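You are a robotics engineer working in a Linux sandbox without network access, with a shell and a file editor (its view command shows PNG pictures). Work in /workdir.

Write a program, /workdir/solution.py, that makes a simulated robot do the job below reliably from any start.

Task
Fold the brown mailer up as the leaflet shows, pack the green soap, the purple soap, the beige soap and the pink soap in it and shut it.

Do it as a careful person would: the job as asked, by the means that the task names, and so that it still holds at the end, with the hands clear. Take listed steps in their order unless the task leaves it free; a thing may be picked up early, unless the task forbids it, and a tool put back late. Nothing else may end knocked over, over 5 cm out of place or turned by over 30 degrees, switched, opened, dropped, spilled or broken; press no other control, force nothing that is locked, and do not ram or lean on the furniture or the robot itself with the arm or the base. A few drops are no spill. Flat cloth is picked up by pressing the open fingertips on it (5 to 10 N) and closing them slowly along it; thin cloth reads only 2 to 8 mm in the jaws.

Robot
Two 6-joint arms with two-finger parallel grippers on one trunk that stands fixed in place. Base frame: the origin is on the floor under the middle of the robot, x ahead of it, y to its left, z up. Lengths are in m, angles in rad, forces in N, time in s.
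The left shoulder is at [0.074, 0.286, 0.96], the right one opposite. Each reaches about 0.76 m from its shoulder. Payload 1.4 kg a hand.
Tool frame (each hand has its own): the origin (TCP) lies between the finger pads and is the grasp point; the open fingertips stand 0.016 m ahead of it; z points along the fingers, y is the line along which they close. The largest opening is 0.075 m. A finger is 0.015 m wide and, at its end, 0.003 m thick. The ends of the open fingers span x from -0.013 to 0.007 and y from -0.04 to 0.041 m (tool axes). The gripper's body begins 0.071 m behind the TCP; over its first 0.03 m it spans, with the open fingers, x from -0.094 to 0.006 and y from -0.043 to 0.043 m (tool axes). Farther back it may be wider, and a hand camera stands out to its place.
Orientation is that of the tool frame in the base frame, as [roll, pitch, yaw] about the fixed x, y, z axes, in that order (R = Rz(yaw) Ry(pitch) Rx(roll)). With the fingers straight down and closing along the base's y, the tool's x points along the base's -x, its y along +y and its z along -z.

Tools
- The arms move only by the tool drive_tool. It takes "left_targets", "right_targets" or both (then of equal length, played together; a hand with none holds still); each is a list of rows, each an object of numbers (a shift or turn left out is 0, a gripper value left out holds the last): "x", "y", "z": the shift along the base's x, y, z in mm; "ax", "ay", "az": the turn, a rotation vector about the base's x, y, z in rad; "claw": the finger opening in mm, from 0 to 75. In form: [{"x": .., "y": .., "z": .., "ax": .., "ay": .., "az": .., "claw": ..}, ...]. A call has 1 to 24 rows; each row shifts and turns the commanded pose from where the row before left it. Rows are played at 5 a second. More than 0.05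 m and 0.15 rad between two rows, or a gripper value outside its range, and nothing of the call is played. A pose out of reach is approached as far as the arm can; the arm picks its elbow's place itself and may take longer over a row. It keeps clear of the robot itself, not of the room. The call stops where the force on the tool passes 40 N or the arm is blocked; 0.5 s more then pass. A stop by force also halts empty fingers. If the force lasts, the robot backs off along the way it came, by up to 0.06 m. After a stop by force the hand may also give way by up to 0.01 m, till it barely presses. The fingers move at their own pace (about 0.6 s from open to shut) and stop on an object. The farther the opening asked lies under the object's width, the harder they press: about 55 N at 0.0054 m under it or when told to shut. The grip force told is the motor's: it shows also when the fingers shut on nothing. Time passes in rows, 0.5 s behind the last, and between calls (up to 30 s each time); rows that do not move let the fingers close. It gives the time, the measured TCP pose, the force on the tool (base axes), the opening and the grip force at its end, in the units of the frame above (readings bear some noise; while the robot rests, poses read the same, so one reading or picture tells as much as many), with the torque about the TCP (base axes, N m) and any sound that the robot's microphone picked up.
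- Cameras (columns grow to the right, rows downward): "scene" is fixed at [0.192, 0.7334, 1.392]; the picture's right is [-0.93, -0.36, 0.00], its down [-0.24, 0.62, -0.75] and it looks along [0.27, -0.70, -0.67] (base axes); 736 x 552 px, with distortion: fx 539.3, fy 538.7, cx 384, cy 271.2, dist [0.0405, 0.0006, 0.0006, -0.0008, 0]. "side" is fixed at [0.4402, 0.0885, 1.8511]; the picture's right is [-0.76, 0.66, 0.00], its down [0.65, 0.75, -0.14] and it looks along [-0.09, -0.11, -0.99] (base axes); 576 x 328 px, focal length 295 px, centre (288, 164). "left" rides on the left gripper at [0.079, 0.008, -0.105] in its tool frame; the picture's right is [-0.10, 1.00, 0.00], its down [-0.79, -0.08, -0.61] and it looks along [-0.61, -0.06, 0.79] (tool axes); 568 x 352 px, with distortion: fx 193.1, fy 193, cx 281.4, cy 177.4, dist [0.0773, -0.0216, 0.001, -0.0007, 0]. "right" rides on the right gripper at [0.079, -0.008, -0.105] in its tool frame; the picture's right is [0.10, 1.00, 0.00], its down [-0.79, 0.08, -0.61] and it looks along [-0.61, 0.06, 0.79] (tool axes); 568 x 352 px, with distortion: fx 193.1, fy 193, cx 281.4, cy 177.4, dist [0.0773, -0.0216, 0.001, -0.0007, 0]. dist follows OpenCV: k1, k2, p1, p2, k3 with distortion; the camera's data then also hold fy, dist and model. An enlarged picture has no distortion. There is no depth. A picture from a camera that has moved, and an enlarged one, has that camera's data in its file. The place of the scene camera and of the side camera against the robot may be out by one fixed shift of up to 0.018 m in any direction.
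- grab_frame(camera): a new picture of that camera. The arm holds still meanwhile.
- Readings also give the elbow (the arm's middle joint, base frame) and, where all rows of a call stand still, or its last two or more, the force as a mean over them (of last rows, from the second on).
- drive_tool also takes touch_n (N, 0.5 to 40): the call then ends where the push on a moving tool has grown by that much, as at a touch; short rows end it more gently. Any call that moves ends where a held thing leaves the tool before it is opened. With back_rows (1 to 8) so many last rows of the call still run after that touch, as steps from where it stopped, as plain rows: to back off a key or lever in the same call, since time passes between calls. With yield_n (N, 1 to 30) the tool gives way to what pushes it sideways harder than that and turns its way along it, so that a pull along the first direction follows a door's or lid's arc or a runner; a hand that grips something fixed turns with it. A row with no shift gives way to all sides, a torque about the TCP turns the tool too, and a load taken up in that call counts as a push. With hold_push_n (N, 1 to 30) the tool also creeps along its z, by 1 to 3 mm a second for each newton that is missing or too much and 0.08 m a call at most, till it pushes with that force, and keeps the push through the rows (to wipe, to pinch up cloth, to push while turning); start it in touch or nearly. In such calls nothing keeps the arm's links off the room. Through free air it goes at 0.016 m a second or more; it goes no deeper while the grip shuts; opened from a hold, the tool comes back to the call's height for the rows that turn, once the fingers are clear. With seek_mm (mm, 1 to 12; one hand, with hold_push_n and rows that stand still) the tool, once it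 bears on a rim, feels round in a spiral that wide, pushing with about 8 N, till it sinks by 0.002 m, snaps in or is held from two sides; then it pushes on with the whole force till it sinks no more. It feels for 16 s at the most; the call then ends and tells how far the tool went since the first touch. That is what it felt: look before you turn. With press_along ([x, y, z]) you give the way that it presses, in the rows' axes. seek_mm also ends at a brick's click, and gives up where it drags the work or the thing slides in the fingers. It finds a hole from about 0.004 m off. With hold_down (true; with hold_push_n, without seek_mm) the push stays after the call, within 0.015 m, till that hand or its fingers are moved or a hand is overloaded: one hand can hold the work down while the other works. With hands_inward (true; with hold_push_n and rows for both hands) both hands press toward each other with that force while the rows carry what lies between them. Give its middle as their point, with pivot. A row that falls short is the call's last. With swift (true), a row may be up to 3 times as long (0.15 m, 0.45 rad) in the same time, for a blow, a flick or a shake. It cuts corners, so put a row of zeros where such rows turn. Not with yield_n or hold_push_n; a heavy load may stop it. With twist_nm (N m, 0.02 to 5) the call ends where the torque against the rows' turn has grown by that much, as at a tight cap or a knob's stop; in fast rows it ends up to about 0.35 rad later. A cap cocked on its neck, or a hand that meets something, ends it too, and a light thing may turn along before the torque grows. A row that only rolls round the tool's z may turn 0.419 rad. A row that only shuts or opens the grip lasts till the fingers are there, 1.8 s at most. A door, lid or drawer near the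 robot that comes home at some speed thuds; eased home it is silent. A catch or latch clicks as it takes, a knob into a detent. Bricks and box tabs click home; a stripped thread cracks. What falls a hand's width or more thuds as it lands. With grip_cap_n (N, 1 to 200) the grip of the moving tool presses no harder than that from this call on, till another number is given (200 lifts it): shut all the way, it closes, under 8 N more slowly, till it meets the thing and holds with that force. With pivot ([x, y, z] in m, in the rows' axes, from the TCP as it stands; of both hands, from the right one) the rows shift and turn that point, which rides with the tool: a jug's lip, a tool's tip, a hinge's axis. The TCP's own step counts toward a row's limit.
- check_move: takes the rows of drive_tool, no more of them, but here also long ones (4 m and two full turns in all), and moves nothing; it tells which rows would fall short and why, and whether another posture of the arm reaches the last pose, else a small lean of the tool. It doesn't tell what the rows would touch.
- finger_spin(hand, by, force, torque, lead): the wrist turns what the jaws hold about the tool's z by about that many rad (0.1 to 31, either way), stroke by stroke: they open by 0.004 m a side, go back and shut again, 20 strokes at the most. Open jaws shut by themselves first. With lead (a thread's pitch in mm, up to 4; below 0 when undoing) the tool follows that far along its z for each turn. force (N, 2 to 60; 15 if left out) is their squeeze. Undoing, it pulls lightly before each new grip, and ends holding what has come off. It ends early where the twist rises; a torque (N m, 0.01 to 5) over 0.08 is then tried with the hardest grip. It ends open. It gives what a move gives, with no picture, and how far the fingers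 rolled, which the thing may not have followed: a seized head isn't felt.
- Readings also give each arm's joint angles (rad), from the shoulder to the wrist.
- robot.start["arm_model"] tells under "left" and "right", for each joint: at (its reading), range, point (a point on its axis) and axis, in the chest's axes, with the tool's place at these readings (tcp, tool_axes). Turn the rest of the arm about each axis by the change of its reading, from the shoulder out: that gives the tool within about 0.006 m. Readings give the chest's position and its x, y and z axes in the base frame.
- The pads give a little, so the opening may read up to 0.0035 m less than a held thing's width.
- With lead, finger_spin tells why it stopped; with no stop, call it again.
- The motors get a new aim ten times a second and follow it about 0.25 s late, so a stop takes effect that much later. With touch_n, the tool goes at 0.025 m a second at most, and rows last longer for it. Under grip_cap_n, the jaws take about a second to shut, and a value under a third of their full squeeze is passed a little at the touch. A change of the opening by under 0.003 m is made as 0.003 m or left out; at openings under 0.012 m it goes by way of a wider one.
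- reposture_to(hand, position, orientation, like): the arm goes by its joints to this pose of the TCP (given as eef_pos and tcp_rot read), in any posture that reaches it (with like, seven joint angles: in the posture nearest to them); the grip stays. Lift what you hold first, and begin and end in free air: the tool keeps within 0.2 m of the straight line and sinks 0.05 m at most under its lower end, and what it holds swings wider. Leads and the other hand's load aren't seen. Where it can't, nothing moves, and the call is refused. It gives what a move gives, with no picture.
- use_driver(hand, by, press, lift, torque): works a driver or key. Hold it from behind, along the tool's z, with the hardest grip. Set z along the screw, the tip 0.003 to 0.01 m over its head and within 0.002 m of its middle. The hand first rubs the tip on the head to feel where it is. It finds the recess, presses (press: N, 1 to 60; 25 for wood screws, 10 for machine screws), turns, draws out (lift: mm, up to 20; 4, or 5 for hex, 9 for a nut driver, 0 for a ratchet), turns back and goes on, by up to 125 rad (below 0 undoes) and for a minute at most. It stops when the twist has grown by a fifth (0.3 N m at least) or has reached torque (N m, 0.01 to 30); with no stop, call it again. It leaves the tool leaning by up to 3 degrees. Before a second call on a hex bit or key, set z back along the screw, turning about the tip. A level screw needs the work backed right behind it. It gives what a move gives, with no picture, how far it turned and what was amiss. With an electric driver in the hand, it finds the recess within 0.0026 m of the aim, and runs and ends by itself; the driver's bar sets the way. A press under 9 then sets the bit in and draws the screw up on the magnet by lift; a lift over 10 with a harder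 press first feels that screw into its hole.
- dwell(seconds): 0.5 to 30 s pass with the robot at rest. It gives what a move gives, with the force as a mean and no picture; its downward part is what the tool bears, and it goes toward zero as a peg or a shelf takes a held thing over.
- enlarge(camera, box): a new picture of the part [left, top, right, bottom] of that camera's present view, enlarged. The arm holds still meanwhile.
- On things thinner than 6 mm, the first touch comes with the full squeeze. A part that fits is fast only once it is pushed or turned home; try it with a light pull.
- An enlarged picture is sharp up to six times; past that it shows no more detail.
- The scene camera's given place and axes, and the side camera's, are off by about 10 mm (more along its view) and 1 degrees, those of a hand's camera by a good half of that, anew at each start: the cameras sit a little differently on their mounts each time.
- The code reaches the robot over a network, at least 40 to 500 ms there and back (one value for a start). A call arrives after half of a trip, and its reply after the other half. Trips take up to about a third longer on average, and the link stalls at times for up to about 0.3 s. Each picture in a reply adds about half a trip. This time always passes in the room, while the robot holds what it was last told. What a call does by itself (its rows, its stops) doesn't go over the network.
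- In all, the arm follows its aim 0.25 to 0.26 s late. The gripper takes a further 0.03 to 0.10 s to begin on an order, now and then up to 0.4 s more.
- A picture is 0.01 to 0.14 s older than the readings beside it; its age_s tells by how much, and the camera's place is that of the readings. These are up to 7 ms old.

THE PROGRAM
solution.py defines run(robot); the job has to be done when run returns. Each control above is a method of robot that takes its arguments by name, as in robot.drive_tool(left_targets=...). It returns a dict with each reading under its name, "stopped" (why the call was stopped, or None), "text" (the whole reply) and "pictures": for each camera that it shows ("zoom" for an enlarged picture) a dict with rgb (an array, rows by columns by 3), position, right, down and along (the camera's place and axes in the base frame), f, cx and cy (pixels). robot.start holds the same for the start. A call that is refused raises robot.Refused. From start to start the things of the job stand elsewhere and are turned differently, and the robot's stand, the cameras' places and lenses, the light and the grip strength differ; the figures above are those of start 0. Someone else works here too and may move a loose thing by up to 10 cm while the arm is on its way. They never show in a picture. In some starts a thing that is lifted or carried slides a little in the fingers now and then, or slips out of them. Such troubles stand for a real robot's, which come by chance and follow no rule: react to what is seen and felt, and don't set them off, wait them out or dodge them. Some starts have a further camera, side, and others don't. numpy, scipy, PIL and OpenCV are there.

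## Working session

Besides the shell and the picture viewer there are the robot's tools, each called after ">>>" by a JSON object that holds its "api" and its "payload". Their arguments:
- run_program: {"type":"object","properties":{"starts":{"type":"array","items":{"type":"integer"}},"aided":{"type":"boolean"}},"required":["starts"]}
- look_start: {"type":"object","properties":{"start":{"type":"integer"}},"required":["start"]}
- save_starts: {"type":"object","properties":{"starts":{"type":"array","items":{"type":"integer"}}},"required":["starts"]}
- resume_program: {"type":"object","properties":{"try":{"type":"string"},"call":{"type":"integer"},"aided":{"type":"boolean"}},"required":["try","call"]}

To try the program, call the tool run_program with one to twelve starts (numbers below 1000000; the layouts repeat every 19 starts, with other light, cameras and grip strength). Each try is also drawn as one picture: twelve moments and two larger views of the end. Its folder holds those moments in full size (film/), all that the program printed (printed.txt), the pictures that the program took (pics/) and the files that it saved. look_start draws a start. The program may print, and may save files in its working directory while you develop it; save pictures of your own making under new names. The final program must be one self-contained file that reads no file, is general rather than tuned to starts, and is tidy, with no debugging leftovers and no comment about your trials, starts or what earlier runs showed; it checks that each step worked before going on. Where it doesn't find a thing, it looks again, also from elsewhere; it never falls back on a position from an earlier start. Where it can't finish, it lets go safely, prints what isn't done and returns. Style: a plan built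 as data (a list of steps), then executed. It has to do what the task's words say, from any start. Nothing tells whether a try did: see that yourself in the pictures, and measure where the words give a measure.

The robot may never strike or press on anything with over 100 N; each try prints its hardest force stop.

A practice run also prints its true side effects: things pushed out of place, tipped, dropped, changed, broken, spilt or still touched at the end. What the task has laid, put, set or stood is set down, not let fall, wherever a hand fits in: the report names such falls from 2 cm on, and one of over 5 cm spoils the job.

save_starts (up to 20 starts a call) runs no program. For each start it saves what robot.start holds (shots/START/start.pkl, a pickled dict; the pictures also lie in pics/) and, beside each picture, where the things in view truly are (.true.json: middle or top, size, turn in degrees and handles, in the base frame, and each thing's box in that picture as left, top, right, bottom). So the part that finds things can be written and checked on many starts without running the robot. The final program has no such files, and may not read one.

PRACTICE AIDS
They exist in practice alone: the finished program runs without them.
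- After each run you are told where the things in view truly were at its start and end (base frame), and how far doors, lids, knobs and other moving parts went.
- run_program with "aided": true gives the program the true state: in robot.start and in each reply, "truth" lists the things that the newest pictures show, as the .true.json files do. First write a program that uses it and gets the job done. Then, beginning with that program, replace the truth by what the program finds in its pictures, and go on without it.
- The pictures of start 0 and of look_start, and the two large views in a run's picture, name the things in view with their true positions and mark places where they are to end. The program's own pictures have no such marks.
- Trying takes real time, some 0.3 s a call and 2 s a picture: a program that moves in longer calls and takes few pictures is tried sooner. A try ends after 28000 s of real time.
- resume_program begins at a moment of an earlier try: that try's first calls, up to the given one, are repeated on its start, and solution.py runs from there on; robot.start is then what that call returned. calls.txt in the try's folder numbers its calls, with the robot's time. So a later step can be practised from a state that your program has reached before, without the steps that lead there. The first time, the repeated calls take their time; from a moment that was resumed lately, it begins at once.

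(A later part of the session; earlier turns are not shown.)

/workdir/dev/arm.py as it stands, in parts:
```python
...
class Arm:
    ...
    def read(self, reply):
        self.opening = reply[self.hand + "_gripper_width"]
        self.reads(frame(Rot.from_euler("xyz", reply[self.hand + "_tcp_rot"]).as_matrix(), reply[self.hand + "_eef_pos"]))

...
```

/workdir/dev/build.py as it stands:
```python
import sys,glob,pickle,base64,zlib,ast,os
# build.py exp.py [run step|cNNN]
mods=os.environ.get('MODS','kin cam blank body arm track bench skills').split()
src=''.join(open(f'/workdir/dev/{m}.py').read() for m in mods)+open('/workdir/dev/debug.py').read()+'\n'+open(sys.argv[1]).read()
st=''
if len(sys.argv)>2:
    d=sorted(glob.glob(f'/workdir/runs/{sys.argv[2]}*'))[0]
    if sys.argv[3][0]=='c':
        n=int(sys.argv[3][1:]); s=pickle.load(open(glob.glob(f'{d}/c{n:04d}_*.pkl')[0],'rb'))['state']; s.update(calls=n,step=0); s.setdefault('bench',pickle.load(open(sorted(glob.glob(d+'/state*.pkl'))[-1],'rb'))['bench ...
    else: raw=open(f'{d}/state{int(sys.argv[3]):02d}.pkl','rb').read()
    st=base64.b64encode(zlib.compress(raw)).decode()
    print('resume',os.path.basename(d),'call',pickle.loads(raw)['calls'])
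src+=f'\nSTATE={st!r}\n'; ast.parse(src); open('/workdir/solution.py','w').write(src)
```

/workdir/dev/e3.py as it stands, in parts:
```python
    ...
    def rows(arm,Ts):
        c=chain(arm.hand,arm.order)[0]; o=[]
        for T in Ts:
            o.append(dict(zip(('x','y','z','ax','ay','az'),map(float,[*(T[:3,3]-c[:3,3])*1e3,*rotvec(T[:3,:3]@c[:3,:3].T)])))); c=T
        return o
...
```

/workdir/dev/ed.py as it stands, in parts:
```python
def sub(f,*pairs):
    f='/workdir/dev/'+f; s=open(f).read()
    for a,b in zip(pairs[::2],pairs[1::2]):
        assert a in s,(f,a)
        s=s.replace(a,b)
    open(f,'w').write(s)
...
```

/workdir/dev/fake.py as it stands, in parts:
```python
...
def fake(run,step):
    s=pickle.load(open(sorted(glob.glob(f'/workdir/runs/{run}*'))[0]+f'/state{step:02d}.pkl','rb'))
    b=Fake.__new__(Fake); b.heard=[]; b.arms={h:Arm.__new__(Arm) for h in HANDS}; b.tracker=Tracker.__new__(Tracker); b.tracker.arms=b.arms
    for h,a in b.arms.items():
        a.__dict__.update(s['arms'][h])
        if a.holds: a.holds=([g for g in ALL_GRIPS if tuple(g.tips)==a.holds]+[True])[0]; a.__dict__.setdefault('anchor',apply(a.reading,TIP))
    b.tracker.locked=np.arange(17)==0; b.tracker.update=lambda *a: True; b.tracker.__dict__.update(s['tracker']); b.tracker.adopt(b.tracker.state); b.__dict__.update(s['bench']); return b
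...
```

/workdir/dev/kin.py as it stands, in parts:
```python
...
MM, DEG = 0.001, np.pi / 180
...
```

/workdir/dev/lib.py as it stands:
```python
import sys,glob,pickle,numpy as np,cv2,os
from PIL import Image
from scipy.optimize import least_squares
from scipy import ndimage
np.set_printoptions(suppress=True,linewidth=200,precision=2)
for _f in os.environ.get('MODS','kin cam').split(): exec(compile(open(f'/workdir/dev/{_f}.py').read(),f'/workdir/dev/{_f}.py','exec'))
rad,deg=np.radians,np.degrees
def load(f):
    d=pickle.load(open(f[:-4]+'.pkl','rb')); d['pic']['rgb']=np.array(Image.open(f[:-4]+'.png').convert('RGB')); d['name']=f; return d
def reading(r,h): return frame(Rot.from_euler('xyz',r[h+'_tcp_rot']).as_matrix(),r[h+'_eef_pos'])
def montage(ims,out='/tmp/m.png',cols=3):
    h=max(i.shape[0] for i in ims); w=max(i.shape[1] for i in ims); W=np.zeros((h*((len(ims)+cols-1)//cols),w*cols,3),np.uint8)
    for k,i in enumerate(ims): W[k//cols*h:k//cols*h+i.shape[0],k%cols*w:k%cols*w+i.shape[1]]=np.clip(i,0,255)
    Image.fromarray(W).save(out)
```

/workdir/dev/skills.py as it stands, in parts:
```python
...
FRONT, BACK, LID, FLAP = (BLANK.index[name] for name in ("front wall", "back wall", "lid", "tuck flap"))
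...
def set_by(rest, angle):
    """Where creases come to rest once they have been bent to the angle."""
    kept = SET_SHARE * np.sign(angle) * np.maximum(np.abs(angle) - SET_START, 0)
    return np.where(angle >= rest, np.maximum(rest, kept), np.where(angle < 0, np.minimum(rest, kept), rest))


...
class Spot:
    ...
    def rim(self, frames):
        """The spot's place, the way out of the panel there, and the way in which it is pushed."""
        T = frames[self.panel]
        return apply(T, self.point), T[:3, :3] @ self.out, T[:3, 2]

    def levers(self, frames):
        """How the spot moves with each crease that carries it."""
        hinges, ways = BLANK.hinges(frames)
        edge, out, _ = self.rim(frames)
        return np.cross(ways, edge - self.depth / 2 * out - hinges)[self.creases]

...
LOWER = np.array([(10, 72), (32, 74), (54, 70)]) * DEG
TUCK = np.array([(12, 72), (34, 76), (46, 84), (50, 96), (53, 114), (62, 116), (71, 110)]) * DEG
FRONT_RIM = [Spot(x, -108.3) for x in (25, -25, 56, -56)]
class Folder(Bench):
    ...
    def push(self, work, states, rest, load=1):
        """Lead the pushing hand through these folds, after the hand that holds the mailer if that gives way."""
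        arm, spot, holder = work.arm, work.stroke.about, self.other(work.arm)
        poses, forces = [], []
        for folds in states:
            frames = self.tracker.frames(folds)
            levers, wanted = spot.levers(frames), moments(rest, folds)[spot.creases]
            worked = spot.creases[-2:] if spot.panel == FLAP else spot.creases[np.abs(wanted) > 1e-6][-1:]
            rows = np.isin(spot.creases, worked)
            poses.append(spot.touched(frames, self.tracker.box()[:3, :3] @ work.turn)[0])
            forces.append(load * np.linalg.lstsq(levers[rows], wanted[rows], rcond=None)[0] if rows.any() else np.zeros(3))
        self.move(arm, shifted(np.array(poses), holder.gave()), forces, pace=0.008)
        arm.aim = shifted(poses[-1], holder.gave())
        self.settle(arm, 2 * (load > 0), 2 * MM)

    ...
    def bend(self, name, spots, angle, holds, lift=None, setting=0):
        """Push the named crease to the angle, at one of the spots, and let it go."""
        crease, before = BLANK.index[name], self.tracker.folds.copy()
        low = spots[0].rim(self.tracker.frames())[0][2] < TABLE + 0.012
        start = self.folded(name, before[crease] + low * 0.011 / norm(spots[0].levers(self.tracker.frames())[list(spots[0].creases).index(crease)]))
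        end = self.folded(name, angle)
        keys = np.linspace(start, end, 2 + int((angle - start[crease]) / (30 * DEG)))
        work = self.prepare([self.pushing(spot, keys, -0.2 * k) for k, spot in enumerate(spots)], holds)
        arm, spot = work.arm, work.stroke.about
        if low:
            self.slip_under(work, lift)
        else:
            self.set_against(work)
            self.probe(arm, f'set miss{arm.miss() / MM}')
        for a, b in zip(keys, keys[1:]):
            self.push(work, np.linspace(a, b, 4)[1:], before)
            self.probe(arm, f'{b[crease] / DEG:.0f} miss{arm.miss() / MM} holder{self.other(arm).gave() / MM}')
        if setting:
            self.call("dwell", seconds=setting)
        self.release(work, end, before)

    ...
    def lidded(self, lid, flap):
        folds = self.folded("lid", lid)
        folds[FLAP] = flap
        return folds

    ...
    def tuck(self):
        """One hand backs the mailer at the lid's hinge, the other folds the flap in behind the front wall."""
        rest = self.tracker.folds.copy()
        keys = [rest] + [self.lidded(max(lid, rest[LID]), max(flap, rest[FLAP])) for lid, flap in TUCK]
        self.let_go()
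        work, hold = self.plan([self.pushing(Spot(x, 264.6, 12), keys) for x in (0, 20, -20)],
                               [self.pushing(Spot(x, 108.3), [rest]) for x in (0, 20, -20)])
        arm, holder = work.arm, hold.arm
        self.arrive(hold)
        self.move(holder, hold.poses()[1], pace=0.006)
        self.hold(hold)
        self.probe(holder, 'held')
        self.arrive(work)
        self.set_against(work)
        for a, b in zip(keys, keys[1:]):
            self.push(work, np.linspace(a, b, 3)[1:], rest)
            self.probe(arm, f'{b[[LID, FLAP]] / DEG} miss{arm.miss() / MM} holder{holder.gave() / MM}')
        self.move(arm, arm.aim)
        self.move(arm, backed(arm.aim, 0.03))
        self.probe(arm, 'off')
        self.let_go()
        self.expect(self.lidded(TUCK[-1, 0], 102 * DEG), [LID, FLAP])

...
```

```bash
cd /workdir; cat dev/debug.py; cat dev/e0.py; cat dev/fake.py; cat dev/ed.py; ls runs | tail -30
```

```text
# ================================================================ DEV ONLY
import pickle, base64, zlib, time, traceback, copy
from PIL import Image
np.set_printoptions(suppress=True, linewidth=200, precision=1)
class DBG: fresh = {}; calls = 0; truth = {}; pics = 0; time = 0; verbose = 1; folds = {}; place = None; cams = {}; grip = {}
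def short(n): return ''.join(w[0] for w in n.split()) + {'wall top': 'T', 'wing': 'g', 'lid': 'id'}.get(n.split(' ', 1)[-1], '')
_call = Driver.call
def call(self, tool, **kw):
    r = _call(self, tool, **kw); DBG.calls += 1; DBG.time = r.get('time', DBG.time)
    for t in r.get('truth') or []:
        DBG.truth[t['name']] = t
    if tool != 'grab_frame': DBG.fresh = {}
    DBG.fresh.update({t['name'][13:].replace('lid wing', 'wing'): t['now'] for t in r.get('truth') or [] if 'now' in t})
    for k, v in r.items():
        if tool != 'check_move' and ((k == 'stopped' and v) or any(w in k for w in ('reach', 'sound', 'hear', 'short', 'micro'))): print(f'   !! c{DBG.calls} {k}: {str(v)[:110]}')
    DBG.reply = r; DBG.grip.update({h: r[h + '_grasp_force'] for h in HANDS if h + '_grasp_force' in r})
    if r.get('stopped'): print('   ', [(h[0], apply(a.pose(), TIP) / MM, r[h + '_ft_force']) for h, a in self.arms.items()])
    for h, a in self.arms.items():
        if tool == 'drive_tool' and h + '_targets' in kw and norm(r[h + '_ft_force']) > 27: print(f'   ! c{DBG.calls} {h} ft', r[h + '_ft_force'], 'mine', a.effort(), 'q', a.q, 'tau', (a.order - a.q) * STIFFNESS)
    return r
Driver.call = call
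def snapshot(b):
    t = b.tracker
    return copy.deepcopy(dict(arms={h: dict(a.__dict__, holds=a.holds and tuple(getattr(a.holds, 'tips', (0,)))) for h, a in b.arms.items()}, tracker={k: v for k, v in t.__dict__.items() if k != 'arms'}))
def restore(b, s):
    for h, a in b.arms.items():
        a.card_tint = None; a.__dict__.update(copy.deepcopy(s['arms'][h]))
        if a.holds: a.holds = ([g for g in ALL_GRIPS if tuple(g.tips) == a.holds] + [True])[0]; a.__dict__.setdefault('anchor', apply(a.reading, TIP))
    b.tracker.locked = np.arange(17) == 0; b.tracker.__dict__.update(copy.deepcopy(s['tracker'])); b.tracker.adopt(b.tracker.state)
_shoot = Bench.shoot
def shoot(self, arm):
    v = _shoot(self, arm); DBG.pics += 1; r = DBG.reply
    name = f'c{DBG.calls:04d}_{arm.hand}'
    pickle.dump(dict(pic={k: x for k, x in r['pictures'][arm.hand].items() if k != 'rgb'}, rgb=cv2.imencode('.png', r['pictures'][arm.hand]['rgb'])[1], hand=arm.hand, state=snapshot(self), truth=r.get('truth'), r={k: x for k, x in r.items() if k not in ('pictures', 'truth')}), open(name + '.pkl', 'wb'))
    return v
Bench.shoot = shoot
def folds_text(b):
    o = ''
    for i, n in enumerate(BLANK.names):
        a, t = b.tracker.folds[i] / DEG, DBG.fresh.get(n)
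        if i and (abs(a - DBG.folds.get(n, (0, 0))[0]) > 1.5 or (t is not None and abs(t - DBG.folds.get(n, (0, 0))[1]) > 1.5)):
            o += f' {short(n)}={a:.0f}' + (f'({t:.0f})' if t is not None else ''); DBG.folds[n] = (a, t if t is not None else a)
    m = DBG.truth.get('brown mailer')
    if m:
        p = (round(m['centre'][0] * 1e3), round(m['centre'][1] * 1e3), round(m['centre'][2] * 1e3), round(m['yaw']), m['tilt'])
        if p != DBG.place: o += f' M{p} est{b.tracker.place * [1e3, 1e3, 1 / DEG]}'
        DBG.place = p
    return o
_update = Tracker.update
def update(self, sights, creases=()):
    arm = sights[-1].arm
    if len(sights) > 1: pickle.dump(list(creases), open(f'g{DBG.calls:04d}.pkl', 'wb'))
    p0 = apply(inv(self.box()) @ arm.pose(), TIP); q = _update(self, sights, creases); p1 = apply(inv(self.box()) @ arm.pose(), TIP)
    if DBG.verbose or not q: print(f'  c{DBG.calls} ' + ('survey' if len(sights) > 1 else f'look {arm.hand[0]}') + f' {self.share:.2f} d{norm(p1 - p0) / MM:.1f}' + folds_text(DBG.bench))
    return q
Tracker.update = update
def describe(b, c):
    R = b.tracker.box()[:3, :3].T @ c.poses()[0][:3, :3]
    return f'{c.arm.hand[0]} s{c.score:.1f} z{np.round(R[:, 2] * 10).astype(int)} x{np.round(R[:, 0] * 10).astype(int)}'
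_arrive = Bench.arrive
def arrive(self, c, *a, **k):
    if DBG.verbose: print(f'  c{DBG.calls} arrive', describe(self, c))
    return _arrive(self, c, *a, **k)
Bench.arrive = arrive
def probe(b, arm, tag=''):
    b.shoot(arm); T = inv(b.tracker.box()) @ arm.pose()
    print(f'  c{DBG.calls} probe {tag} tip{apply(T, TIP) / MM} z{T[:3, 2] * 10} w{arm.opening / MM:.1f} g{DBG.grip.get(arm.hand, 0):.0f} F{b.tracker.box()[:3, :3].T @ arm.effort()}' + folds_text(b))
Bench.probe = probe
_settle = Driver.settle
def settle(self, arm, times, within=MM):
    o = ''
    for _ in range(times):
        if norm(arm.miss()) > within: o += str(np.round(arm.miss() / MM).astype(int)); _settle(self, arm, 1, within)
    if o and DBG.verbose > 1: print('     settle', o, np.round(arm.miss() / MM).astype(int))
Driver.settle = settle
def zoom(b, tag, cam='scene', half=0.16, p=None):
    if cam not in DBG.cams: DBG.cams[cam] = b.call('grab_frame', camera=cam)['pictures'][cam]
    c = DBG.cams[cam]; d = (b.tracker.box()[:3, 3] + [0, 0, 0.05] if p is None else p) - c['position']; z = d @ c['along']
    u = c['cx'] + c['f'] * d @ c['right'] / z; v = c['cy'] + c['f'] * d @ c['down'] / z; H, W = c['rgb'].shape[:2]; h = half * c['f'] / z; w = h * W / H
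    r = b.call('enlarge', camera=cam, box=[int(max(0, u - w)), int(max(0, v - h)), int(min(W, u + w)), int(min(H, v + h))])
    Image.fromarray(r['pictures']['zoom']['rgb']).save(f'z{DBG.calls:04d}_{tag}.png'); print(f'  c{DBG.calls} zoom {tag}' + folds_text(b))
def save_state(b, k):
    s = snapshot(b)
    s['bench'] = {n: v for n, v in b.__dict__.items() if n not in ('robot', 'arms', 'tracker', 'holder')}
    s['calls'] = DBG.calls; s['step'] = k
    pickle.dump(s, open(f'state{k:02d}.pkl', 'wb'))
def run(robot):
    if STATE:
        b = BENCH.__new__(BENCH); b.robot = robot; b.heard = []; b.arms = {h: Arm.__new__(Arm) for h in HANDS}; b.tracker = Tracker.__new__(Tracker); b.tracker.arms = b.arms
    else: b = BENCH(robot)
    DBG.bench = b; first = 0; t0 = time.time(); DBG.fresh = {}
    for t in robot.start.get('truth') or []: DBG.truth[t['name']] = t
    if STATE:
        s = pickle.loads(zlib.decompress(base64.b64decode(STATE))); restore(b, s); b.__dict__.update(s['bench']); first = s['step']; DBG.calls = s['calls']
    for k, step in list(enumerate(STEPS))[first:]:
        save_state(b, k); print(f'== {k} c{DBG.calls} t{DBG.time:.0f} real{time.time() - t0:.0f} cpu{time.process_time():.0f}', step[0].__name__, *[x for x in step[1:] if not isinstance(x, list)])
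        try:
            step[0](b, *step[1:])
            if step[0].__name__ not in NO_SURVEY: b.survey()
        except Exception:
            print('\n'.join(l[:130] for l in traceback.format_exc().splitlines() if l.strip()[:1] not in '~^')[-700:]); break
    else: save_state(b, len(STEPS))
    print(f'== end c{DBG.calls} t{DBG.time:.0f} real{time.time() - t0:.0f}')
BENCH=Folder
def setup(b):
    m=DBG.truth['brown mailer']; b.tracker.place[:]=m['centre'][0],m['centre'][1],m['yaw']*DEG
    b.calibrate()
def up(b,spots,rest,top,setting=0):
    for k in range(7):
        if b.tracker.folds[spots[0].panel]>rest*DEG: break
        b.pinch(spots,top*DEG,setting); b.survey()
def bend(b,name,spots,angle,lift=None): b.bend(name,[Spot(*s) for s in spots],angle*DEG,b.front_holds(),lift and lift*MM)
def ear(b,s): up(b,[Spot(s*136,77)],74,145)
FRONTWALL=(up,FRONT_RIM,82,148,12)
def go(b,x,y,yaw):
    for k in range(4):
        d=np.array([x,y,yaw*DEG])-b.tracker.place; n=int(max(norm(d[:2])/0.03,abs(d[2])/(10*DEG))+0.5)
        if n<1: break
        b.carry([b.tracker.place+d*(i+1)/n for i in range(n)]); b.survey()
def back(b,keep=False,side=('left','right')): b.twist(sum([EAR_GRIPS[s] for s in side],[]),[({'back wall':45},5),({'back wall':92},12)],keep=keep)
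def fear(b,s): bend(b,s+' front ear',[(SIDES[s]*124,-98)],135)
def outer(b,s): bend(b,s+' outer wall',[(SIDES[s]*195.3,y) for y in (-45,-10)],88,40)
def fix(b,**k):
    for n,a in k.items():
        i=[j for j,m in enumerate(BLANK.names) if ''.join(w[0] for w in m.split())==n][0]; b.tracker.folds[i]=a*DEG
def earholds(b,side): return b.holds(EAR_GRIPS[side])
def roll1(b,side): b.roll(side,earholds(b,OTHER[side]))
def roll2(b,side): b.roll(side,b.front_holds())
def wing(b,s,angle=160): b.bend(s+' wing',[Spot(SIDES[s]*120.7,y,14) for y in (172,180)],angle*DEG,b.holds(FLAP_GRIPS),setting=3)
def flap(b,angle=80,lid=55,back=16): b.twist(FLAP_GRIPS,[({'tuck flap':angle,'lid':5},6),({'tuck flap':back,'lid':lid},2)])
NO_SURVEY=('up','ear','go','keep')
def keep(b,side): back(b,True,(side,))
def lockwalls(b):
    for side in SIDES: b.tracker.lock([BLANK.index[f'{side} {n}'] for n in SIDE_PARTS],np.array([89.5,83.5,96.2,89.5,89.5])*DEG)
    b.tracker.lock([FRONT,BACK],np.array([89.5,90])*DEG)
def flap(b,angle=122): b.bend('tuck flap',[Spot(x,264.6,12) for x in (0,25,-25)],angle*DEG,b.holds(LID_GRIPS))
def lower(b,lid=52,flap=32): b.twist(FLAP_GRIPS,[({'tuck flap':flap,'lid':lid},3)])
def flaps(b):
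    for k in range(3):
        if b.tracker.folds[FLAP]>57*DEG: break
        flap(b); b.survey()
    else: raise Trouble('flap')
NO_SURVEY+=('flaps',)
def flap2(b,angle=90,lid=52,back=25): b.twist(FLAP_GRIPS,[({'tuck flap':30,'lid':-3},8),({'tuck flap':angle,'lid':-3},14),({'tuck flap':50,'lid':0},6),({'tuck flap':back,'lid':lid},2)])
# offline dry run: perfect arms, folds follow the first guess
import sys,os,time; sys.path.insert(0,'/workdir/dev'); os.environ.setdefault('MODS','kin cam blank body arm track bench skills')
from lib import *
import copy,json,traceback
np.set_printoptions(precision=1)
exec(open('/workdir/dev/e0.py').read())
class Fake(BENCH):
    quiet=False
    def play(self,arm,orders,claws,**o):
        if 1:
            arm.order=orders[-1]; arm.claw=float(np.clip(np.ravel(claws)[-1],0,0.075)); arm.opening=max(arm.claw,0.0017)
            q=arm.solve(arm.aim); arm.q=q-arm.give(q,arm.order); arm.reading=chain(arm.hand,arm.q)[0]
        self.rows=getattr(self,'rows',0)+len(orders)+5; self.heard=['click']*2
    def call(self,*a,**k): return {}
    def probe(self,*a): pass
    def look(self,arm): pass
    def sight(self,arm):
        T=arm.pose()@arm.mount
        if not self.quiet: print('   sight',arm.hand[0],T[:3,3]/MM,'ray',arm.pose()[:3,:3]@LINE_OF_SIGHT*10,'x',arm.pose()[:3,0]*10)
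    def arrive(self,c,*a,**k):
        R=self.tracker.box()[:3,:3].T@c.poses()[0][:3,:3]; p=apply(inv(self.tracker.box())@c.poses()[1],TIP)
        if not self.quiet: print(f'   {c.arm.hand[0]} s{c.score:.1f} z{np.round(R[:,2]*10).astype(int)} x{np.round(R[:,0]*10).astype(int)} at{np.round(p/MM).astype(int)}')
        return super().arrive(c,*a,**k)
def fake(run,step):
    s=pickle.load(open(sorted(glob.glob(f'/workdir/runs/{run}*'))[0]+f'/state{step:02d}.pkl','rb'))
    b=Fake.__new__(Fake); b.heard=[]; b.arms={h:Arm.__new__(Arm) for h in HANDS}; b.tracker=Tracker.__new__(Tracker); b.tracker.arms=b.arms
    for h,a in b.arms.items():
        a.__dict__.update(s['arms'][h])
        if a.holds: a.holds=([g for g in ALL_GRIPS if tuple(g.tips)==a.holds]+[True])[0]; a.__dict__.setdefault('anchor',apply(a.reading,TIP))
    b.tracker.locked=np.arange(17)==0; b.tracker.update=lambda *a: True; b.tracker.__dict__.update(s['tracker']); b.tracker.adopt(b.tracker.state); b.__dict__.update(s['bench']); return b
def why(b,strokes,other=None):
    for st in strokes:
        poses,merit=st.course(st.turns); poses=np.array(poses); ok=np.nonzero(merit>-5)[0]
        if len(ok)>600: ok=ok[np.argsort(-merit[ok])[:600]]
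        poses=poses[:,ok]; o=f'{getattr(st.about,"point",getattr(st.about,"tips",np.zeros(3)))[:2]/MM} n{len(ok)}'
        for arm in b.arms.values():
            free=leeway(arm.solve(poses)).min(0)>0.07
            tr=trunk_gap(apply(arm.strained(poses[1:],-st.press*EZ),shape(st.openings[-1]).hull)).min((0,2))>0.025
            cl=np.array([clearance(arm,at,op,np.vstack([sc,b.things]+([] if other is None else [other]))) for at,op,sc in zip(poses,st.openings,st.scenes)])
            m=free&tr
            o+=f' | {arm.hand[0]} reach{free.sum()} +trunk{m.sum()} clear{(cl.min(0)>=1).sum()} best{cl.min(0).max():.1f} both{(m&(cl.min(0)>=1)).sum()}'+(f' {cl[:,m][:,cl[:,m].min(0).argmax()]}' if m.any() else '')
        print(o)
def sub(f,*pairs):
    f='/workdir/dev/'+f; s=open(f).read()
    for a,b in zip(pairs[::2],pairs[1::2]):
        assert a in s,(f,a)
        s=s.replace(a,b)
    open(f,'w').write(s)
def between(f,a,b,new):
    f='/workdir/dev/'+f; s=open(f).read(); i=s.index(a); j=s.index(b,i+1) if b else len(s)
    open(f,'w').write(s[:i]+new+s[j:])
029_start11
030_start11
031_start11
032_start11
033_start11
034_start11
035_start11
036_start11
037_start11
038_start11
039_start11
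040_start11
041_start11
042_start11
043_start11
044_start11
045_start11
046_start11
047_start11
048_start11
049_start11
050_start11
051_start11
052_start11
053_start11
054_start11
055_start11
056_start11
057_start11
058_start11
```

```bash
cd /workdir; ls runs/055_start11 | head -40; ls runs/055_start11/film; cat runs/055_start11/printed.txt | tail -60; ls shots/11 shots/11/pics; cat shots/11/pics/*scene.true.json | head -120
```

```text
c0551_left.pkl
c0552_right.pkl
c0554_left.pkl
c0562_right.pkl
c0568_right.pkl
c0572_right.pkl
c0576_right.pkl
c0580_right.pkl
c0584_right.pkl
c0588_right.pkl
c0597_left.pkl
c0598_right.pkl
c0600_right.pkl
c0607_left.pkl
c0614_left.pkl
c0618_left.pkl
c0622_left.pkl
c0626_left.pkl
c0630_left.pkl
c0634_left.pkl
c0644_left.pkl
c0645_right.pkl
c0647_right.pkl
c0653_right.pkl
c0660_left.pkl
c0661_right.pkl
c0663_left.pkl
c0667_left.pkl
c0670_right.pkl
c0677_right.pkl
c0681_right.pkl
c0685_right.pkl
c0689_right.pkl
c0693_right.pkl
c0697_right.pkl
c0700_right.pkl
c0707_left.pkl
c0708_right.pkl
c0710_left.pkl
c0713_left.pkl
00_0s.png
01_38s.png
02_73s.png
03_131s.png
04_189s.png
05_260s.png
06_372s.png
07_517s.png
08_676s.png
09_838s.png
10_981s.png
11_1097s.png
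== 5 c547 t0 real0 cpu2 lockwalls
  c552 survey 0.97 d7.1 fw=90 bw=90 tf=-3(0) rbe=90(90) rfe=90(90) row=90(90) rwtT=84(83) riw=96(96) lbe=90 lfe=90 low=90 lwtT=84(84) liw=96 M(401, 56, 741, -91, 0) est[406.1  56.9 -91.4]
== 6 c552 t840 real14 cpu3 wing right 150
  c552 arrive l s2.9 z[ 6  0 -8] x[8 0 6]
  c554 look l 0.97 d1.4
  c560 arrive r s3.9 z[-7  7 -3] x[-1 -5 -9]
  c562 look r 0.35 d0.5 tf=-3(3) M(395, 56, 745, -91, 4) est[406.   58.7 -91.3]
  c568 probe 25 miss[ 0.9 -2.9  0.1] holder[ 2.7 -0.1 -0. ] tip[113.7  53.8 117.4] z[-6.6  6.8 -3.2] w0.0 g44 F[-9.4  4.  -3.8] lid=0(3) rwg=0(28) M(396, 56, 748, -91, 7) est[406.   58.7 -91.3]
  c572 probe 50 miss[-1.7  0.4 -1.2] holder[ 3.9  0.1 -0. ] tip[100.   38.1 116.4] z[-6.7  6.7 -3.2] w0.0 g44 F[-1.9  0.7 -1.1] lid=0(-2) tf=-3(5) rwg=0(57) M(395, 56, 746, -91, 4) est[406.   58.7 -91.3]
  c576 probe 75 miss[-1.8  1.1 -2. ] holder[ 4.2  0.1 -0. ] tip[ 87.4  30.1 115.9] z[-6.7  6.7 -3.1] w0.0 g44 F[ 4.4 -3.5  2.9] rwg=0(82) M(395, 56, 746, -91, 5) est[406.   58.7 -91.3]
  c580 probe 100 miss[-1.2  6.   4.2] holder[ 5.8  0.1 -0. ] tip[ 67.9  28.5 121.4] z[-6.8  6.7 -2.9] w0.0 g44 F[ 3.1 -1.7  1.3] lid=0(2) rwg=0(112) M(396, 56, 749, -91, 8) est[406.   58.7 -91.3]
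  c584 probe 125 miss[2.5 5.5 9.6] holder[ 7.   0.2 -0. ] tip[ 56.2  38.  126.4] z[-6.8  6.8 -2.8] w0.0 g44 F[-1.2  2.8 -3.2] rwg=0(134) M(396, 56, 750, -91, 9) est[406.   58.7 -91.3]
  c588 probe 150 miss[6.5 1.5 6.1] holder[10.3  0.2 -0. ] tip[ 50.6  53.4 122.4] z[-6.7  6.8 -3. ] w0.0 g44 F[ 4.2 -4.   1.6] lid=0(5) tf=-3(8) rwg=0(156) M(395, 55, 753, -90, 12) est[406.   58.7 -91.3]
  c598 survey 0.98 d11.3 lid=-1(-0) tf=0(-0) rwg=90(90) M(392, 58, 741, -92, 0) est[396.7  59.3 -92.2]
== 7 c598 t904 real148 cpu5 wing left 150
  c598 arrive r s2.8 z[-6  0 -8] x[ 8  0 -6]
  c600 look r 0.71 d1.1
  c605 arrive l s4.0 z[ 6  6 -5] x[ 8 -5  3]
  c607 look l 0.83 d3.0
  c614 probe 25 miss[-1.3  0.9 -1.7] holder[-0.9  0.1 -0. ] tip[-114.1   52.1  113.9] z[ 6.1  6.1 -5.1] w0.0 g44 F[5.2 1.8 0.5] lwg=0(26) M(391, 58, 741, -92, 0) est[394.2  60.6 -91.8]
  c618 probe 50 miss[-1.5 -0.3 -1.6] holder[-1.5  0.1 -0. ] tip[-102.1   35.8  114.1] z[ 6.1  6.1 -5. ] w0.0 g44 F[2.1 1.4 0.8] lwg=0(54)
  c622 probe 75 miss[ 0.3 -2.9  1.2] holder[-1.7  0.1 -0. ] tip[-89.8  29.  116.8] z[ 6.1  6.2 -5. ] w0.0 g44 F[0.8 1.1 0.1] lwg=0(78)
  c626 probe 100 miss[-0.7 -0.4 -0.7] holder[-1.9  0.  -0. ] tip[-77.9  24.4 115.3] z[ 6.1  6.1 -5. ] w0.0 g44 F[-1.4 -1.6  1. ] lwg=0(99)
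  c630 probe 125 miss[-3.3 -4.7  0.7] holder[-1.9 -0.1 -0. ] tip[-58.9  25.3 116.7] z[ 6.2  6.  -5. ] w0.0 g44 F[-3.4 -3.6  2.2] lwg=0(126)
  c634 probe 150 miss[ 9.4 -0.6  7.6] holder[ 3.  -0.6 -0. ] tip[-52.6  51.9 123.2] z[ 6.1  6.3 -4.8] w0.0 g44 F[ 1.   0.2 -1.2] lid=-1(3) tf=0(2) lwg=0(164) M(391, 58, 745, -93, 4) est[394.2  60.6 -91.8]
  c645 survey 0.97 d5.1 lid=-0(-0) tf=2(-0) lwg=95(94) M(394, 60, 741, -92, 0) est[399.   61.2 -91.7]
== 8 c645 t970 real274 cpu7 flap
  c645 arrive r s1.4 z[-5  0 -9] x[ 9  0 -5]
  c647 look r 0.97 d0.6
  c653 probe twisted tip[ 38.9 -55.8 119.4] z[-4.6  8.4 -2.9] w1.7 g57 F[ 1.6 -1.6 -2.3] lid=-0(54) tf=2(16) M(392, 64, 741, -92, 0) est[399.3  62.4 -92.1]
  c661 survey 0.99 d10.2 lid=28(26) tf=29(30) M(402, 63, 741, -92, 0) est[406.3  64.9 -91.2]
== 9 c661 t1007 real328 cpu9 tuck
  c661 arrive l s3.6 z[ 6  0 -8] x[-3 -9 -2]
  c663 look l 0.73 d2.9
  c667 probe held tip[-21.8  63.2  33. ] z[ 5.9 -0.1 -8.1] w0.0 g44 F[ 0.7  0.6 -0.9] M(400, 63, 741, -91, 0) est[409.9  63.9 -89.3]
  c667 arrive r s4.0 z[-5  5 -7] x[ 8  2 -5]
  c670 look r 0.94 d6.7
  c677 probe [50. 52.] miss[ 1.1  0.  -1.2] holder[-0.8 -0.5  0. ] tip[-20.6 -58.6 120.1] z[-5.3  5.2 -6.7] w0.0 g43 F[ 1.7 -3.1  1.7] lid=28(54) M(401, 63, 741, -91, 0) est[403.   62.3 -90.9]
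  c681 probe [53. 75.] miss[-0.7  0.8 -0.9] holder[-0.5 -0.6  0. ] tip[-21.8 -60.2 102.8] z[-5.3  5.3 -6.7] w0.0 g43 F[ 0.5 -2.1 -0.3] lid=28(64) M(385, 76, 741, -91, 0) est[403.   62.3 -90.9]
  c685 probe [53. 95.] miss[ 8.6 -3.3  3.6] holder[ 4.  -0.9  0. ] tip[-17.5 -41.1 100.1] z[-5.2  5.5 -6.6] w0.0 g43 F[-2.   2.  -5.6] lid=28(65) M(406, 71, 741, -90, 0) est[403.   62.3 -90.9]
  c689 probe [ 55. 110.] miss[12.3 -3.4  6.1] holder[11.4 -0.1  0. ] tip[-17.  -22.   94.9] z[-5.2  5.6 -6.5] w0.0 g43 F[-0.7 -0.6 -1.2] M(407, 72, 741, -87, 0) est[403.   62.3 -90.9]
  c693 probe [ 63. 110.] miss[2.2 1.5 1.5] holder[11.1 -0.3  0. ] tip[-22.6 -37.5  75.9] z[-5.2  5.3 -6.7] w0.0 g42 F[ 1.2 -3.3  1.1] lid=28(75) M(383, 79, 741, -89, 0) est[403.   62.3 -90.9]
  c697 probe [ 70. 107.] miss[3.6 5.3 5.7] holder[10.7 -0.4  0. ] tip[-26.  -40.   67.5] z[-5.3  5.3 -6.6] w0.0 g43 F[-2.   0.9 -5.8] lid=28(80) M(366, 85, 741, -88, 0) est[403.   62.3 -90.9]
  c700 probe off tip[-10.5 -53.7  88.2] z[-5.4  5.4 -6.5] w0.0 g42 F[ 4.  -4.   4.3] lid=28(63) M(353, 81, 741, -91, 0) est[403.   62.3 -90.9]
  c708 survey 0.94 d56.5 lid=50(48) tf=32 M(345, 79, 741, -92, 0) est[349.6  80.  -91.1]
== 10 c708 t1079 real442 cpu15 press_lid
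  c708 arrive l s4.2 z[ 4 -2 -9] x[ 3 -9  3]
  c710 look l 0.96 d1.0 tf=30(30)
  c713 probe down tip[-22.1 -35.1  56.7] z[ 3.8 -1.6 -9.1] w0.0 g44 F[ 4.8 -1.1 -9.6] lid=50(87) tf=30(23) M(344, 79, 741, -91, 0) est[349.3  81.  -91.2]
  c715 probe pressed tip[-22.8 -34.5  55.6] z[ 3.8 -1.5 -9.1] w0.0 g44 F[  4.   -1.3 -17.8] tf=30(18)
  c720 survey 0.95 d10.4 lid=54 tf=24 M(333, 87, 741, -89, 0) est[337.7  88.1 -89.3]
== end c720 t1096 real468
shots/11:
pics
start.pkl

shots/11/pics:
000_left.json
000_left.png
000_left.true.json
000_right.json
000_right.png
000_right.true.json
000_scene.json
000_scene.png
000_scene.true.json
000_side.json
000_side.png
000_side.true.json
{"time_s": 0.0, "things": [{"name": "brown mailer", "centre": [0.373, 0.154, 0.741], "size": [0.174, 0.112, 0.002], "yaw": -109.0, "tilt": 0, "foot_top_z": [0.74, 0.742], "box": [405, 264, 527, 329]}, {"name": "green soap", "centre": [0.428, -0.239, 0.754], "size": [0.052, 0.04, 0.02], "yaw": 149.0, "tilt": 0, "foot_top_z": [0.744, 0.764], "box": [205, 390, 247, 435]}, {"name": "brown mailer inside", "top": [0.377, 0.152, 0.742], "size": [0.132, 0.086], "yaw": -109.0}, {"name": "purple soap", "centre": [0.358, -0.204, 0.754], "size": [0.052, 0.04, 0.02], "yaw": 152.0, "tilt": 0, "foot_top_z": [0.744, 0.764], "box": [219, 342, 256, 381]}, {"name": "beige soap", "centre": [0.396, -0.303, 0.754], "size": [0.052, 0.04, 0.02], "yaw": 155.0, "tilt": 0, "foot_top_z": [0.744, 0.764], "box": [151, 389, 194, 432]}, {"name": "pink soap", "centre": [0.326, -0.269, 0.754], "size": [0.052, 0.04, 0.02], "yaw": 158.0, "tilt": 0, "foot_top_z": [0.744, 0.764], "box": [169, 341, 206, 379]}, {"name": "green soap tray", "centre": [0.377, -0.254, 0.745], "size": [0.17, 0.16, 0.01], "yaw": 154.0, "tilt": 0, "foot_top_z": [0.74, 0.75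], "box": [133, 333, 274, 451]}, {"name": "brown mailer right front ear", "centre": [0.261, 0.077, 0.741], "handles": [[0.259, 0.057, 0.741]], "moves": "turns", "axis": [-0.95, 0.32, 0.0], "pivot": [0.267, 0.101, 0.741], "now": -0.0, "shut_open": [90.0, 0.0], "box": [374, 247, 407, 271]}, {"name": "brown mailer right wall top", "centre": [0.327, 0.019, 0.741], "moves": "turns", "axis": [-0.95, 0.32, 0.0], "pivot": [0.328, 0.021, 0.741], "now": 0.0, "shut_open": [90.0, 0.0], "box": [370, 274, 378, 330]}, {"name": "brown mailer right inner wall", "centre": [0.318, -0.008, 0.741], "handles": [[0.312, -0.026, 0.741]], "moves": "turns", "axis": [-0.95, 0.32, 0.0], "pivot": [0.326, 0.016, 0.741], "now": 0.0, "shut_open": [90.0, 0.0], "box": [338, 274, 375, 331]}, {"name": "brown mailer right outer wall", "centre": [0.337, 0.046, 0.741], "moves": "turns", "axis": [-0.95, 0.32, 0.0], "pivot": [0.345, 0.071, 0.741], "now": -0.0, "shut_open": [90.0, 0.0], "box": [373, 270, 414, 331]}, {"name": "brown mailer right back ear", "centre": [0.415, 0.024, 0.741], "handles": [[0.405, 0.007, 0.741]], "moves": "turns", "axis": [-0.95, 0.32, 0.0], "pivot": [0.425, 0.047, 0.741], "now": 0.0, "shut_open": [90.0, 0.0], "box": [382, 329, 420, 358]}, {"name": "brown mailer front wall", "centre": [0.295, 0.18, 0.741], "moves": "turns", "axis": [0.32, 0.95, 0.0], "pivot": [0.32, 0.172, 0.741], "now": 0.0, "shut_open": [90.0, 0.0], "box": [404, 240, 510, 270]}, {"name": "brown mailer back wall", "centre": [0.451, 0.127, 0.741], "moves": "turns", "axis": [-0.32, -0.95, 0.0], "pivot": [0.426, 0.135, 0.741], "now": -0.0, "shut_open": [90.0, 0.0], "box": [415, 320, 534, 359]}, {"name": "brown mailer right lid wing", "centre": [0.498, 0.009, 0.741], "handles": [[0.505, -0.011, 0.741]], "moves": "turns",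 "axis": [-0.95, 0.32, 0.0], "pivot": [0.502, 0.028, 0.741], "now": 0.0, "shut_open": [90.0, 0.0], "box": [397, 359, 434, 424]}, {"name": "brown mailer left front ear", "centre": [0.332, 0.283, 0.741], "handles": [[0.342, 0.3, 0.741]], "moves": "turns", "axis": [0.95, -0.32, 0.0], "pivot": [0.322, 0.26, 0.741], "now": -0.0, "shut_open": [90.0, 0.0], "box": [504, 241, 540, 263]}]}
```

View /workdir/start0/pics/000_scene.png

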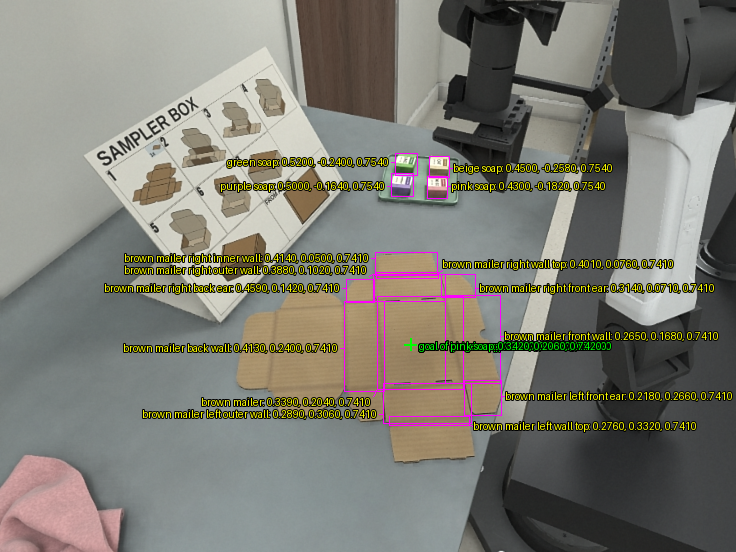

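```bash
cd /workdir; cat > /tmp/p.py <<'EOF'
exec(open('dev/ed.py').read())
sub('skills.py',
"TUCK = np.array([(12, 72), (34, 76), (46, 84), (50, 96), (53, 114), (62, 116), (71, 110)]) * DEG",
"TUCK = np.array([(55, 8), (84, 15), (86, 42), (84, 60), (81, 72), (75, 84), (66, 93), (58, 100), (56, 112), (64, 114), (72, 110)]) * DEG",
"""            forces.append(load * np.linalg.lstsq(levers[rows], wanted[rows], rcond=None)[0] if rows.any() else np.zeros(3))
""",
"""            force = np.linalg.lstsq(levers[rows], wanted[rows], rcond=None)[0] if rows.any() else np.zeros(3)
            _, out, normal = spot.rim(frames)
            drag, grip = force @ out, 0.3 * abs(force @ normal)
            forces.append(load * (force + (np.clip(drag, -grip, grip) - drag) * out))
""",
"keys = [rest] + [self.lidded(max(lid, rest[LID]), max(flap, rest[FLAP])) for lid, flap in TUCK]",
"keys = [rest] + [self.lidded(max(lid, rest[LID]), max(flap, rest[FLAP] + min(flap, 15 * DEG))) for lid, flap in TUCK]",
"""        for a, b in zip(keys, keys[1:]):
            self.push(work, np.linspace(a, b, 3)[1:], rest)
""",
"""        for a, b in zip(keys, keys[1:]):
            self.push(work, np.linspace(a, b, 4)[1:], rest)
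            rest = set_by(rest, b)
""")
EOF
python3 /tmp/p.py; (cat dev/e0.py; echo "STEPS=[0]*9+[(Folder.tuck,),(Folder.press_lid,)]") > /tmp/e.py; python3 dev/build.py /tmp/e.py 055 9
cat > /tmp/f.py <<'EOF'
exec(open('/workdir/dev/fake.py').read())
b=fake('055',9)
b.tuck()
EOF
python3 /tmp/f.py 2>&1 | tail
```

```text
resume 055_start11 call 661
   l s3.4 z[ 4 -2 -9] x[-7 -7 -2] at[-20  63  41]
   r s3.9 z[-2  5 -8] x[10  1 -2] at[ 20 -24 170]
```

```bash
cd /workdir; grep -n "^TUCK" dev/skills.py; tail -c 300 solution.py | cut -c1-200; grep -n "^STEPS" solution.py; ls runs | tail -2
```

```text
74:TUCK = np.array([(55, 8), (84, 15), (86, 42), (84, 60), (81, 72), (75, 84), (66, 93), (58, 100), (56, 112), (64, 114), (72, 110)]) * DEG
5cOj8umx+Xz48/D6cP/etP8vXH+1wxf9/K+ZF9flw1P3LMj5zz4+r5EZ42sGZ+XDs/rpsfuefH9fPjhvmRZ37knR83/q/36RrBYGfs7DI/+Xt+vO1U1whGRzvjv31qzaYwRa6/O58dnnnz+9NT/v7pJf9Vp7gzOlsZk3581p9PQJDds9GpJGv0jycg/JgHE3N7U6ufTw
1682:STEPS=[0]*9+[(Folder.tuck,),(Folder.press_lid,)]
057_start11
058_start11
```

>>> {"api": "resume_program", "payload": {"try": "055_start11", "call": 661, "aided": true}}

```text
start 11: the program ran to its end; ended at 1029 s after 9 calls; force stops 0; side effects: none; picture: runs/059_start11/film.png
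truly, at the start (base frame, m): brown mailer middle [0.373, 0.154, 0.741], turned -109.0 degrees; green soap middle [0.428, -0.239, 0.754], turned 149.0 degrees; brown mailer inside top [0.377, 0.152, 0.742], turned -109.0 degrees; purple soap middle [0.358, -0.204, 0.754], turned 152.0 degrees; beige soap middle [0.396, -0.303, 0.754], turned 155.0 degrees; pink soap middle [0.326, -0.269, 0.754], turned 158.0 degrees; green soap tray middle [0.377, -0.254, 0.745], turned 154.0 degrees; brown mailer right front ear middle [0.261, 0.077, 0.741], turned to -0.0 degrees (shut 90.0, open 0.0); brown mailer right wall top middle [0.327, 0.019, 0.741], turned to 0.0 degrees (shut 90.0, open 0.0); brown mailer right inner wall middle [0.318, -0.008, 0.741], turned to 0.0 degrees (shut 90.0, open 0.0); brown mailer right outer wall middle [0.337, 0.046, 0.741], turned to -0.0 degrees (shut 90.0, open 0.0); brown mailer right back ear middle [0.415, 0.024, 0.741], turned to 0.0 degrees (shut 90.0, open 0.0); brown mailer front wall middle [0.295, 0.18, 0.741], turned to 0.0 degrees (shut 90.0, open 0.0); brown mailer back wall middle [0.451, 0.127, 0.741], turned to -0.0 degrees (shut 90.0, open 0.0); brown mailer right lid wing middle [0.498, 0.009, 0.741], turned to 0.0 degrees (shut 90.0, open 0.0); brown mailer left front ear middle [0.332, 0.283, 0.741], turned to -0.0 degrees (shut 90.0, open 0.0)
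truly, at the end (base frame, m): brown mailer middle [0.398, 0.062, 0.741], turned -91.0 degrees; green soap middle [0.428, -0.239, 0.754], turned 149.0 degrees; brown mailer inside top [0.402, 0.062, 0.742], turned -91.0 degrees; purple soap middle [0.358, -0.204, 0.754], turned 152.0 degrees; beige soap middle [0.396, -0.303, 0.754], turned 155.0 degrees; pink soap middle [0.326, -0.269, 0.754], turned 158.0 degrees; brown mailer back wall middle [0.453, 0.061, 0.768], turned to 91.3 degrees (shut 90.0, open 0.0); brown mailer tuck flap middle [0.383, 0.063, 0.903], turned to 30.3 degrees (shut 90.0, open 0.0); brown mailer lid middle [0.428, 0.062, 0.843], turned to 26.1 degrees (shut 90.0, open 0.0); brown mailer left lid wing middle [0.412, 0.138, 0.835], turned to 93.8 degrees (shut 90.0, open 0.0); brown mailer left wall top middle [0.4, 0.147, 0.794], turned to 83.8 degrees (shut 90.0, open 0.0); brown mailer left inner wall middle [0.4, 0.144, 0.769], turned to 96.2 degrees (shut 90.0, open 0.0); brown mailer left outer wall middle [0.4, 0.15, 0.768], turned to 89.5 degrees (shut 90.0, open 0.0); brown mailer right lid wing middle [0.408, -0.015, 0.835], turned to 90.1 degrees (shut 90.0, open 0.0); brown mailer left front ear middle [0.368, 0.147, 0.766], turned to 89.5 degrees (shut 90.0, open 0.0); brown mailer front wall middle [0.341, 0.064, 0.767], turned to 89.5 degrees (shut 90.0, open 0.0)
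truly, parts that move: brown mailer right front ear turns from 90 (shut) to 0 (open) degrees: -0 at the start, -0 to -0 on the way, -0 at the end; brown mailer right wall top turns from 90 (shut) to 0 (open) degrees: 0 at the start, 0 to 83 on the way, 83 at the end; brown mailer right inner wall turns from 90 (shut) to 0 (open) degrees: 0 at the start, 0 to 96.2 on the way, 96.2 at the end; brown mailer right outer wall turns from 90 (shut) to 0 (open) degrees: -0 at the start, -0 to 89.5 on the way, 89.5 at the end; brown mailer right back ear turns from 90 (shut) to 0 (open) degrees: 0 at the start, 0 to 0 on the way, 0 at the end; brown mailer front wall turns from 90 (shut) to 0 (open) degrees: 0 at the start, 0 to 89.5 on the way, 89.5 at the end; brown mailer back wall turns from 90 (shut) to 0 (open) degrees: -0 at the start, -0 to 91.5 on the way, 91.3 at the end; brown mailer right lid wing turns from 90 (shut) to 0 (open) degrees: 0 at the start, 0 to 90.1 on the way, 90.1 at the end
== 9 c661 t0 real0 cpu1 tuck
  c661 arrive l s3.4 z[ 4 -2 -9] x[-7 -7 -2]
  c663 look l 0.92 d1.2 fw=90 bw=90(91) lid=28(26) tf=29(30) rbe=90 rfe=90 row=90 rwtT=84(83) riw=96 rwg=90(90) lbe=90 lfe=90(90) low=90(90) lwtT=84(84) liw=96(96) lwg=95(94) M(402, 63, 741, -92, 0) est[406.   64.6 -91.3]
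  c667 probe held tip[-23.   62.3  33. ] z[ 3.7 -1.6 -9.2] w0.0 g44 F[0.2 0.7 0.7] M(398, 62, 741, -91, 0) est[406.   64.6 -91.3]
  c667 arrive r s3.9 z[-2  5 -8] x[10  1 -2]
   !! c668 right hand out of reach, approached as far as the arm can: row 24 (row 24: the arm would meet the other arm; short by 0.005 m and 0.035 rad)
lution.py", line 1634, in run
    step[0](b, *step[1:])
  File "solution.py", line 1514, in tuck
    self.arrive(work)
  File "solution.py", line 1599, in arrive
    return _arrive(self, c, *a, **k)
  File "solution.py", line 1061, in arrive
    self.travel(arm, choice.poses()[0], choice.stroke.openings[0])
  File "solution.py", line 1050, in travel
    self.move(arm, way + way[-1:], pace=0.03, claws=[arm.claw] * len(way) + [opening])
  File "solution.py", line 627, in move
    self.play(arm, orders, np.interp(at, np.arange(len(poses)), claws), **options)
  File "solution.py", line 613, in play
    raise Trouble(reply["stopped"] or "the arm fell short")
<run_path>.Trouble: the arm fell short
== end c670 t1029 real20
```

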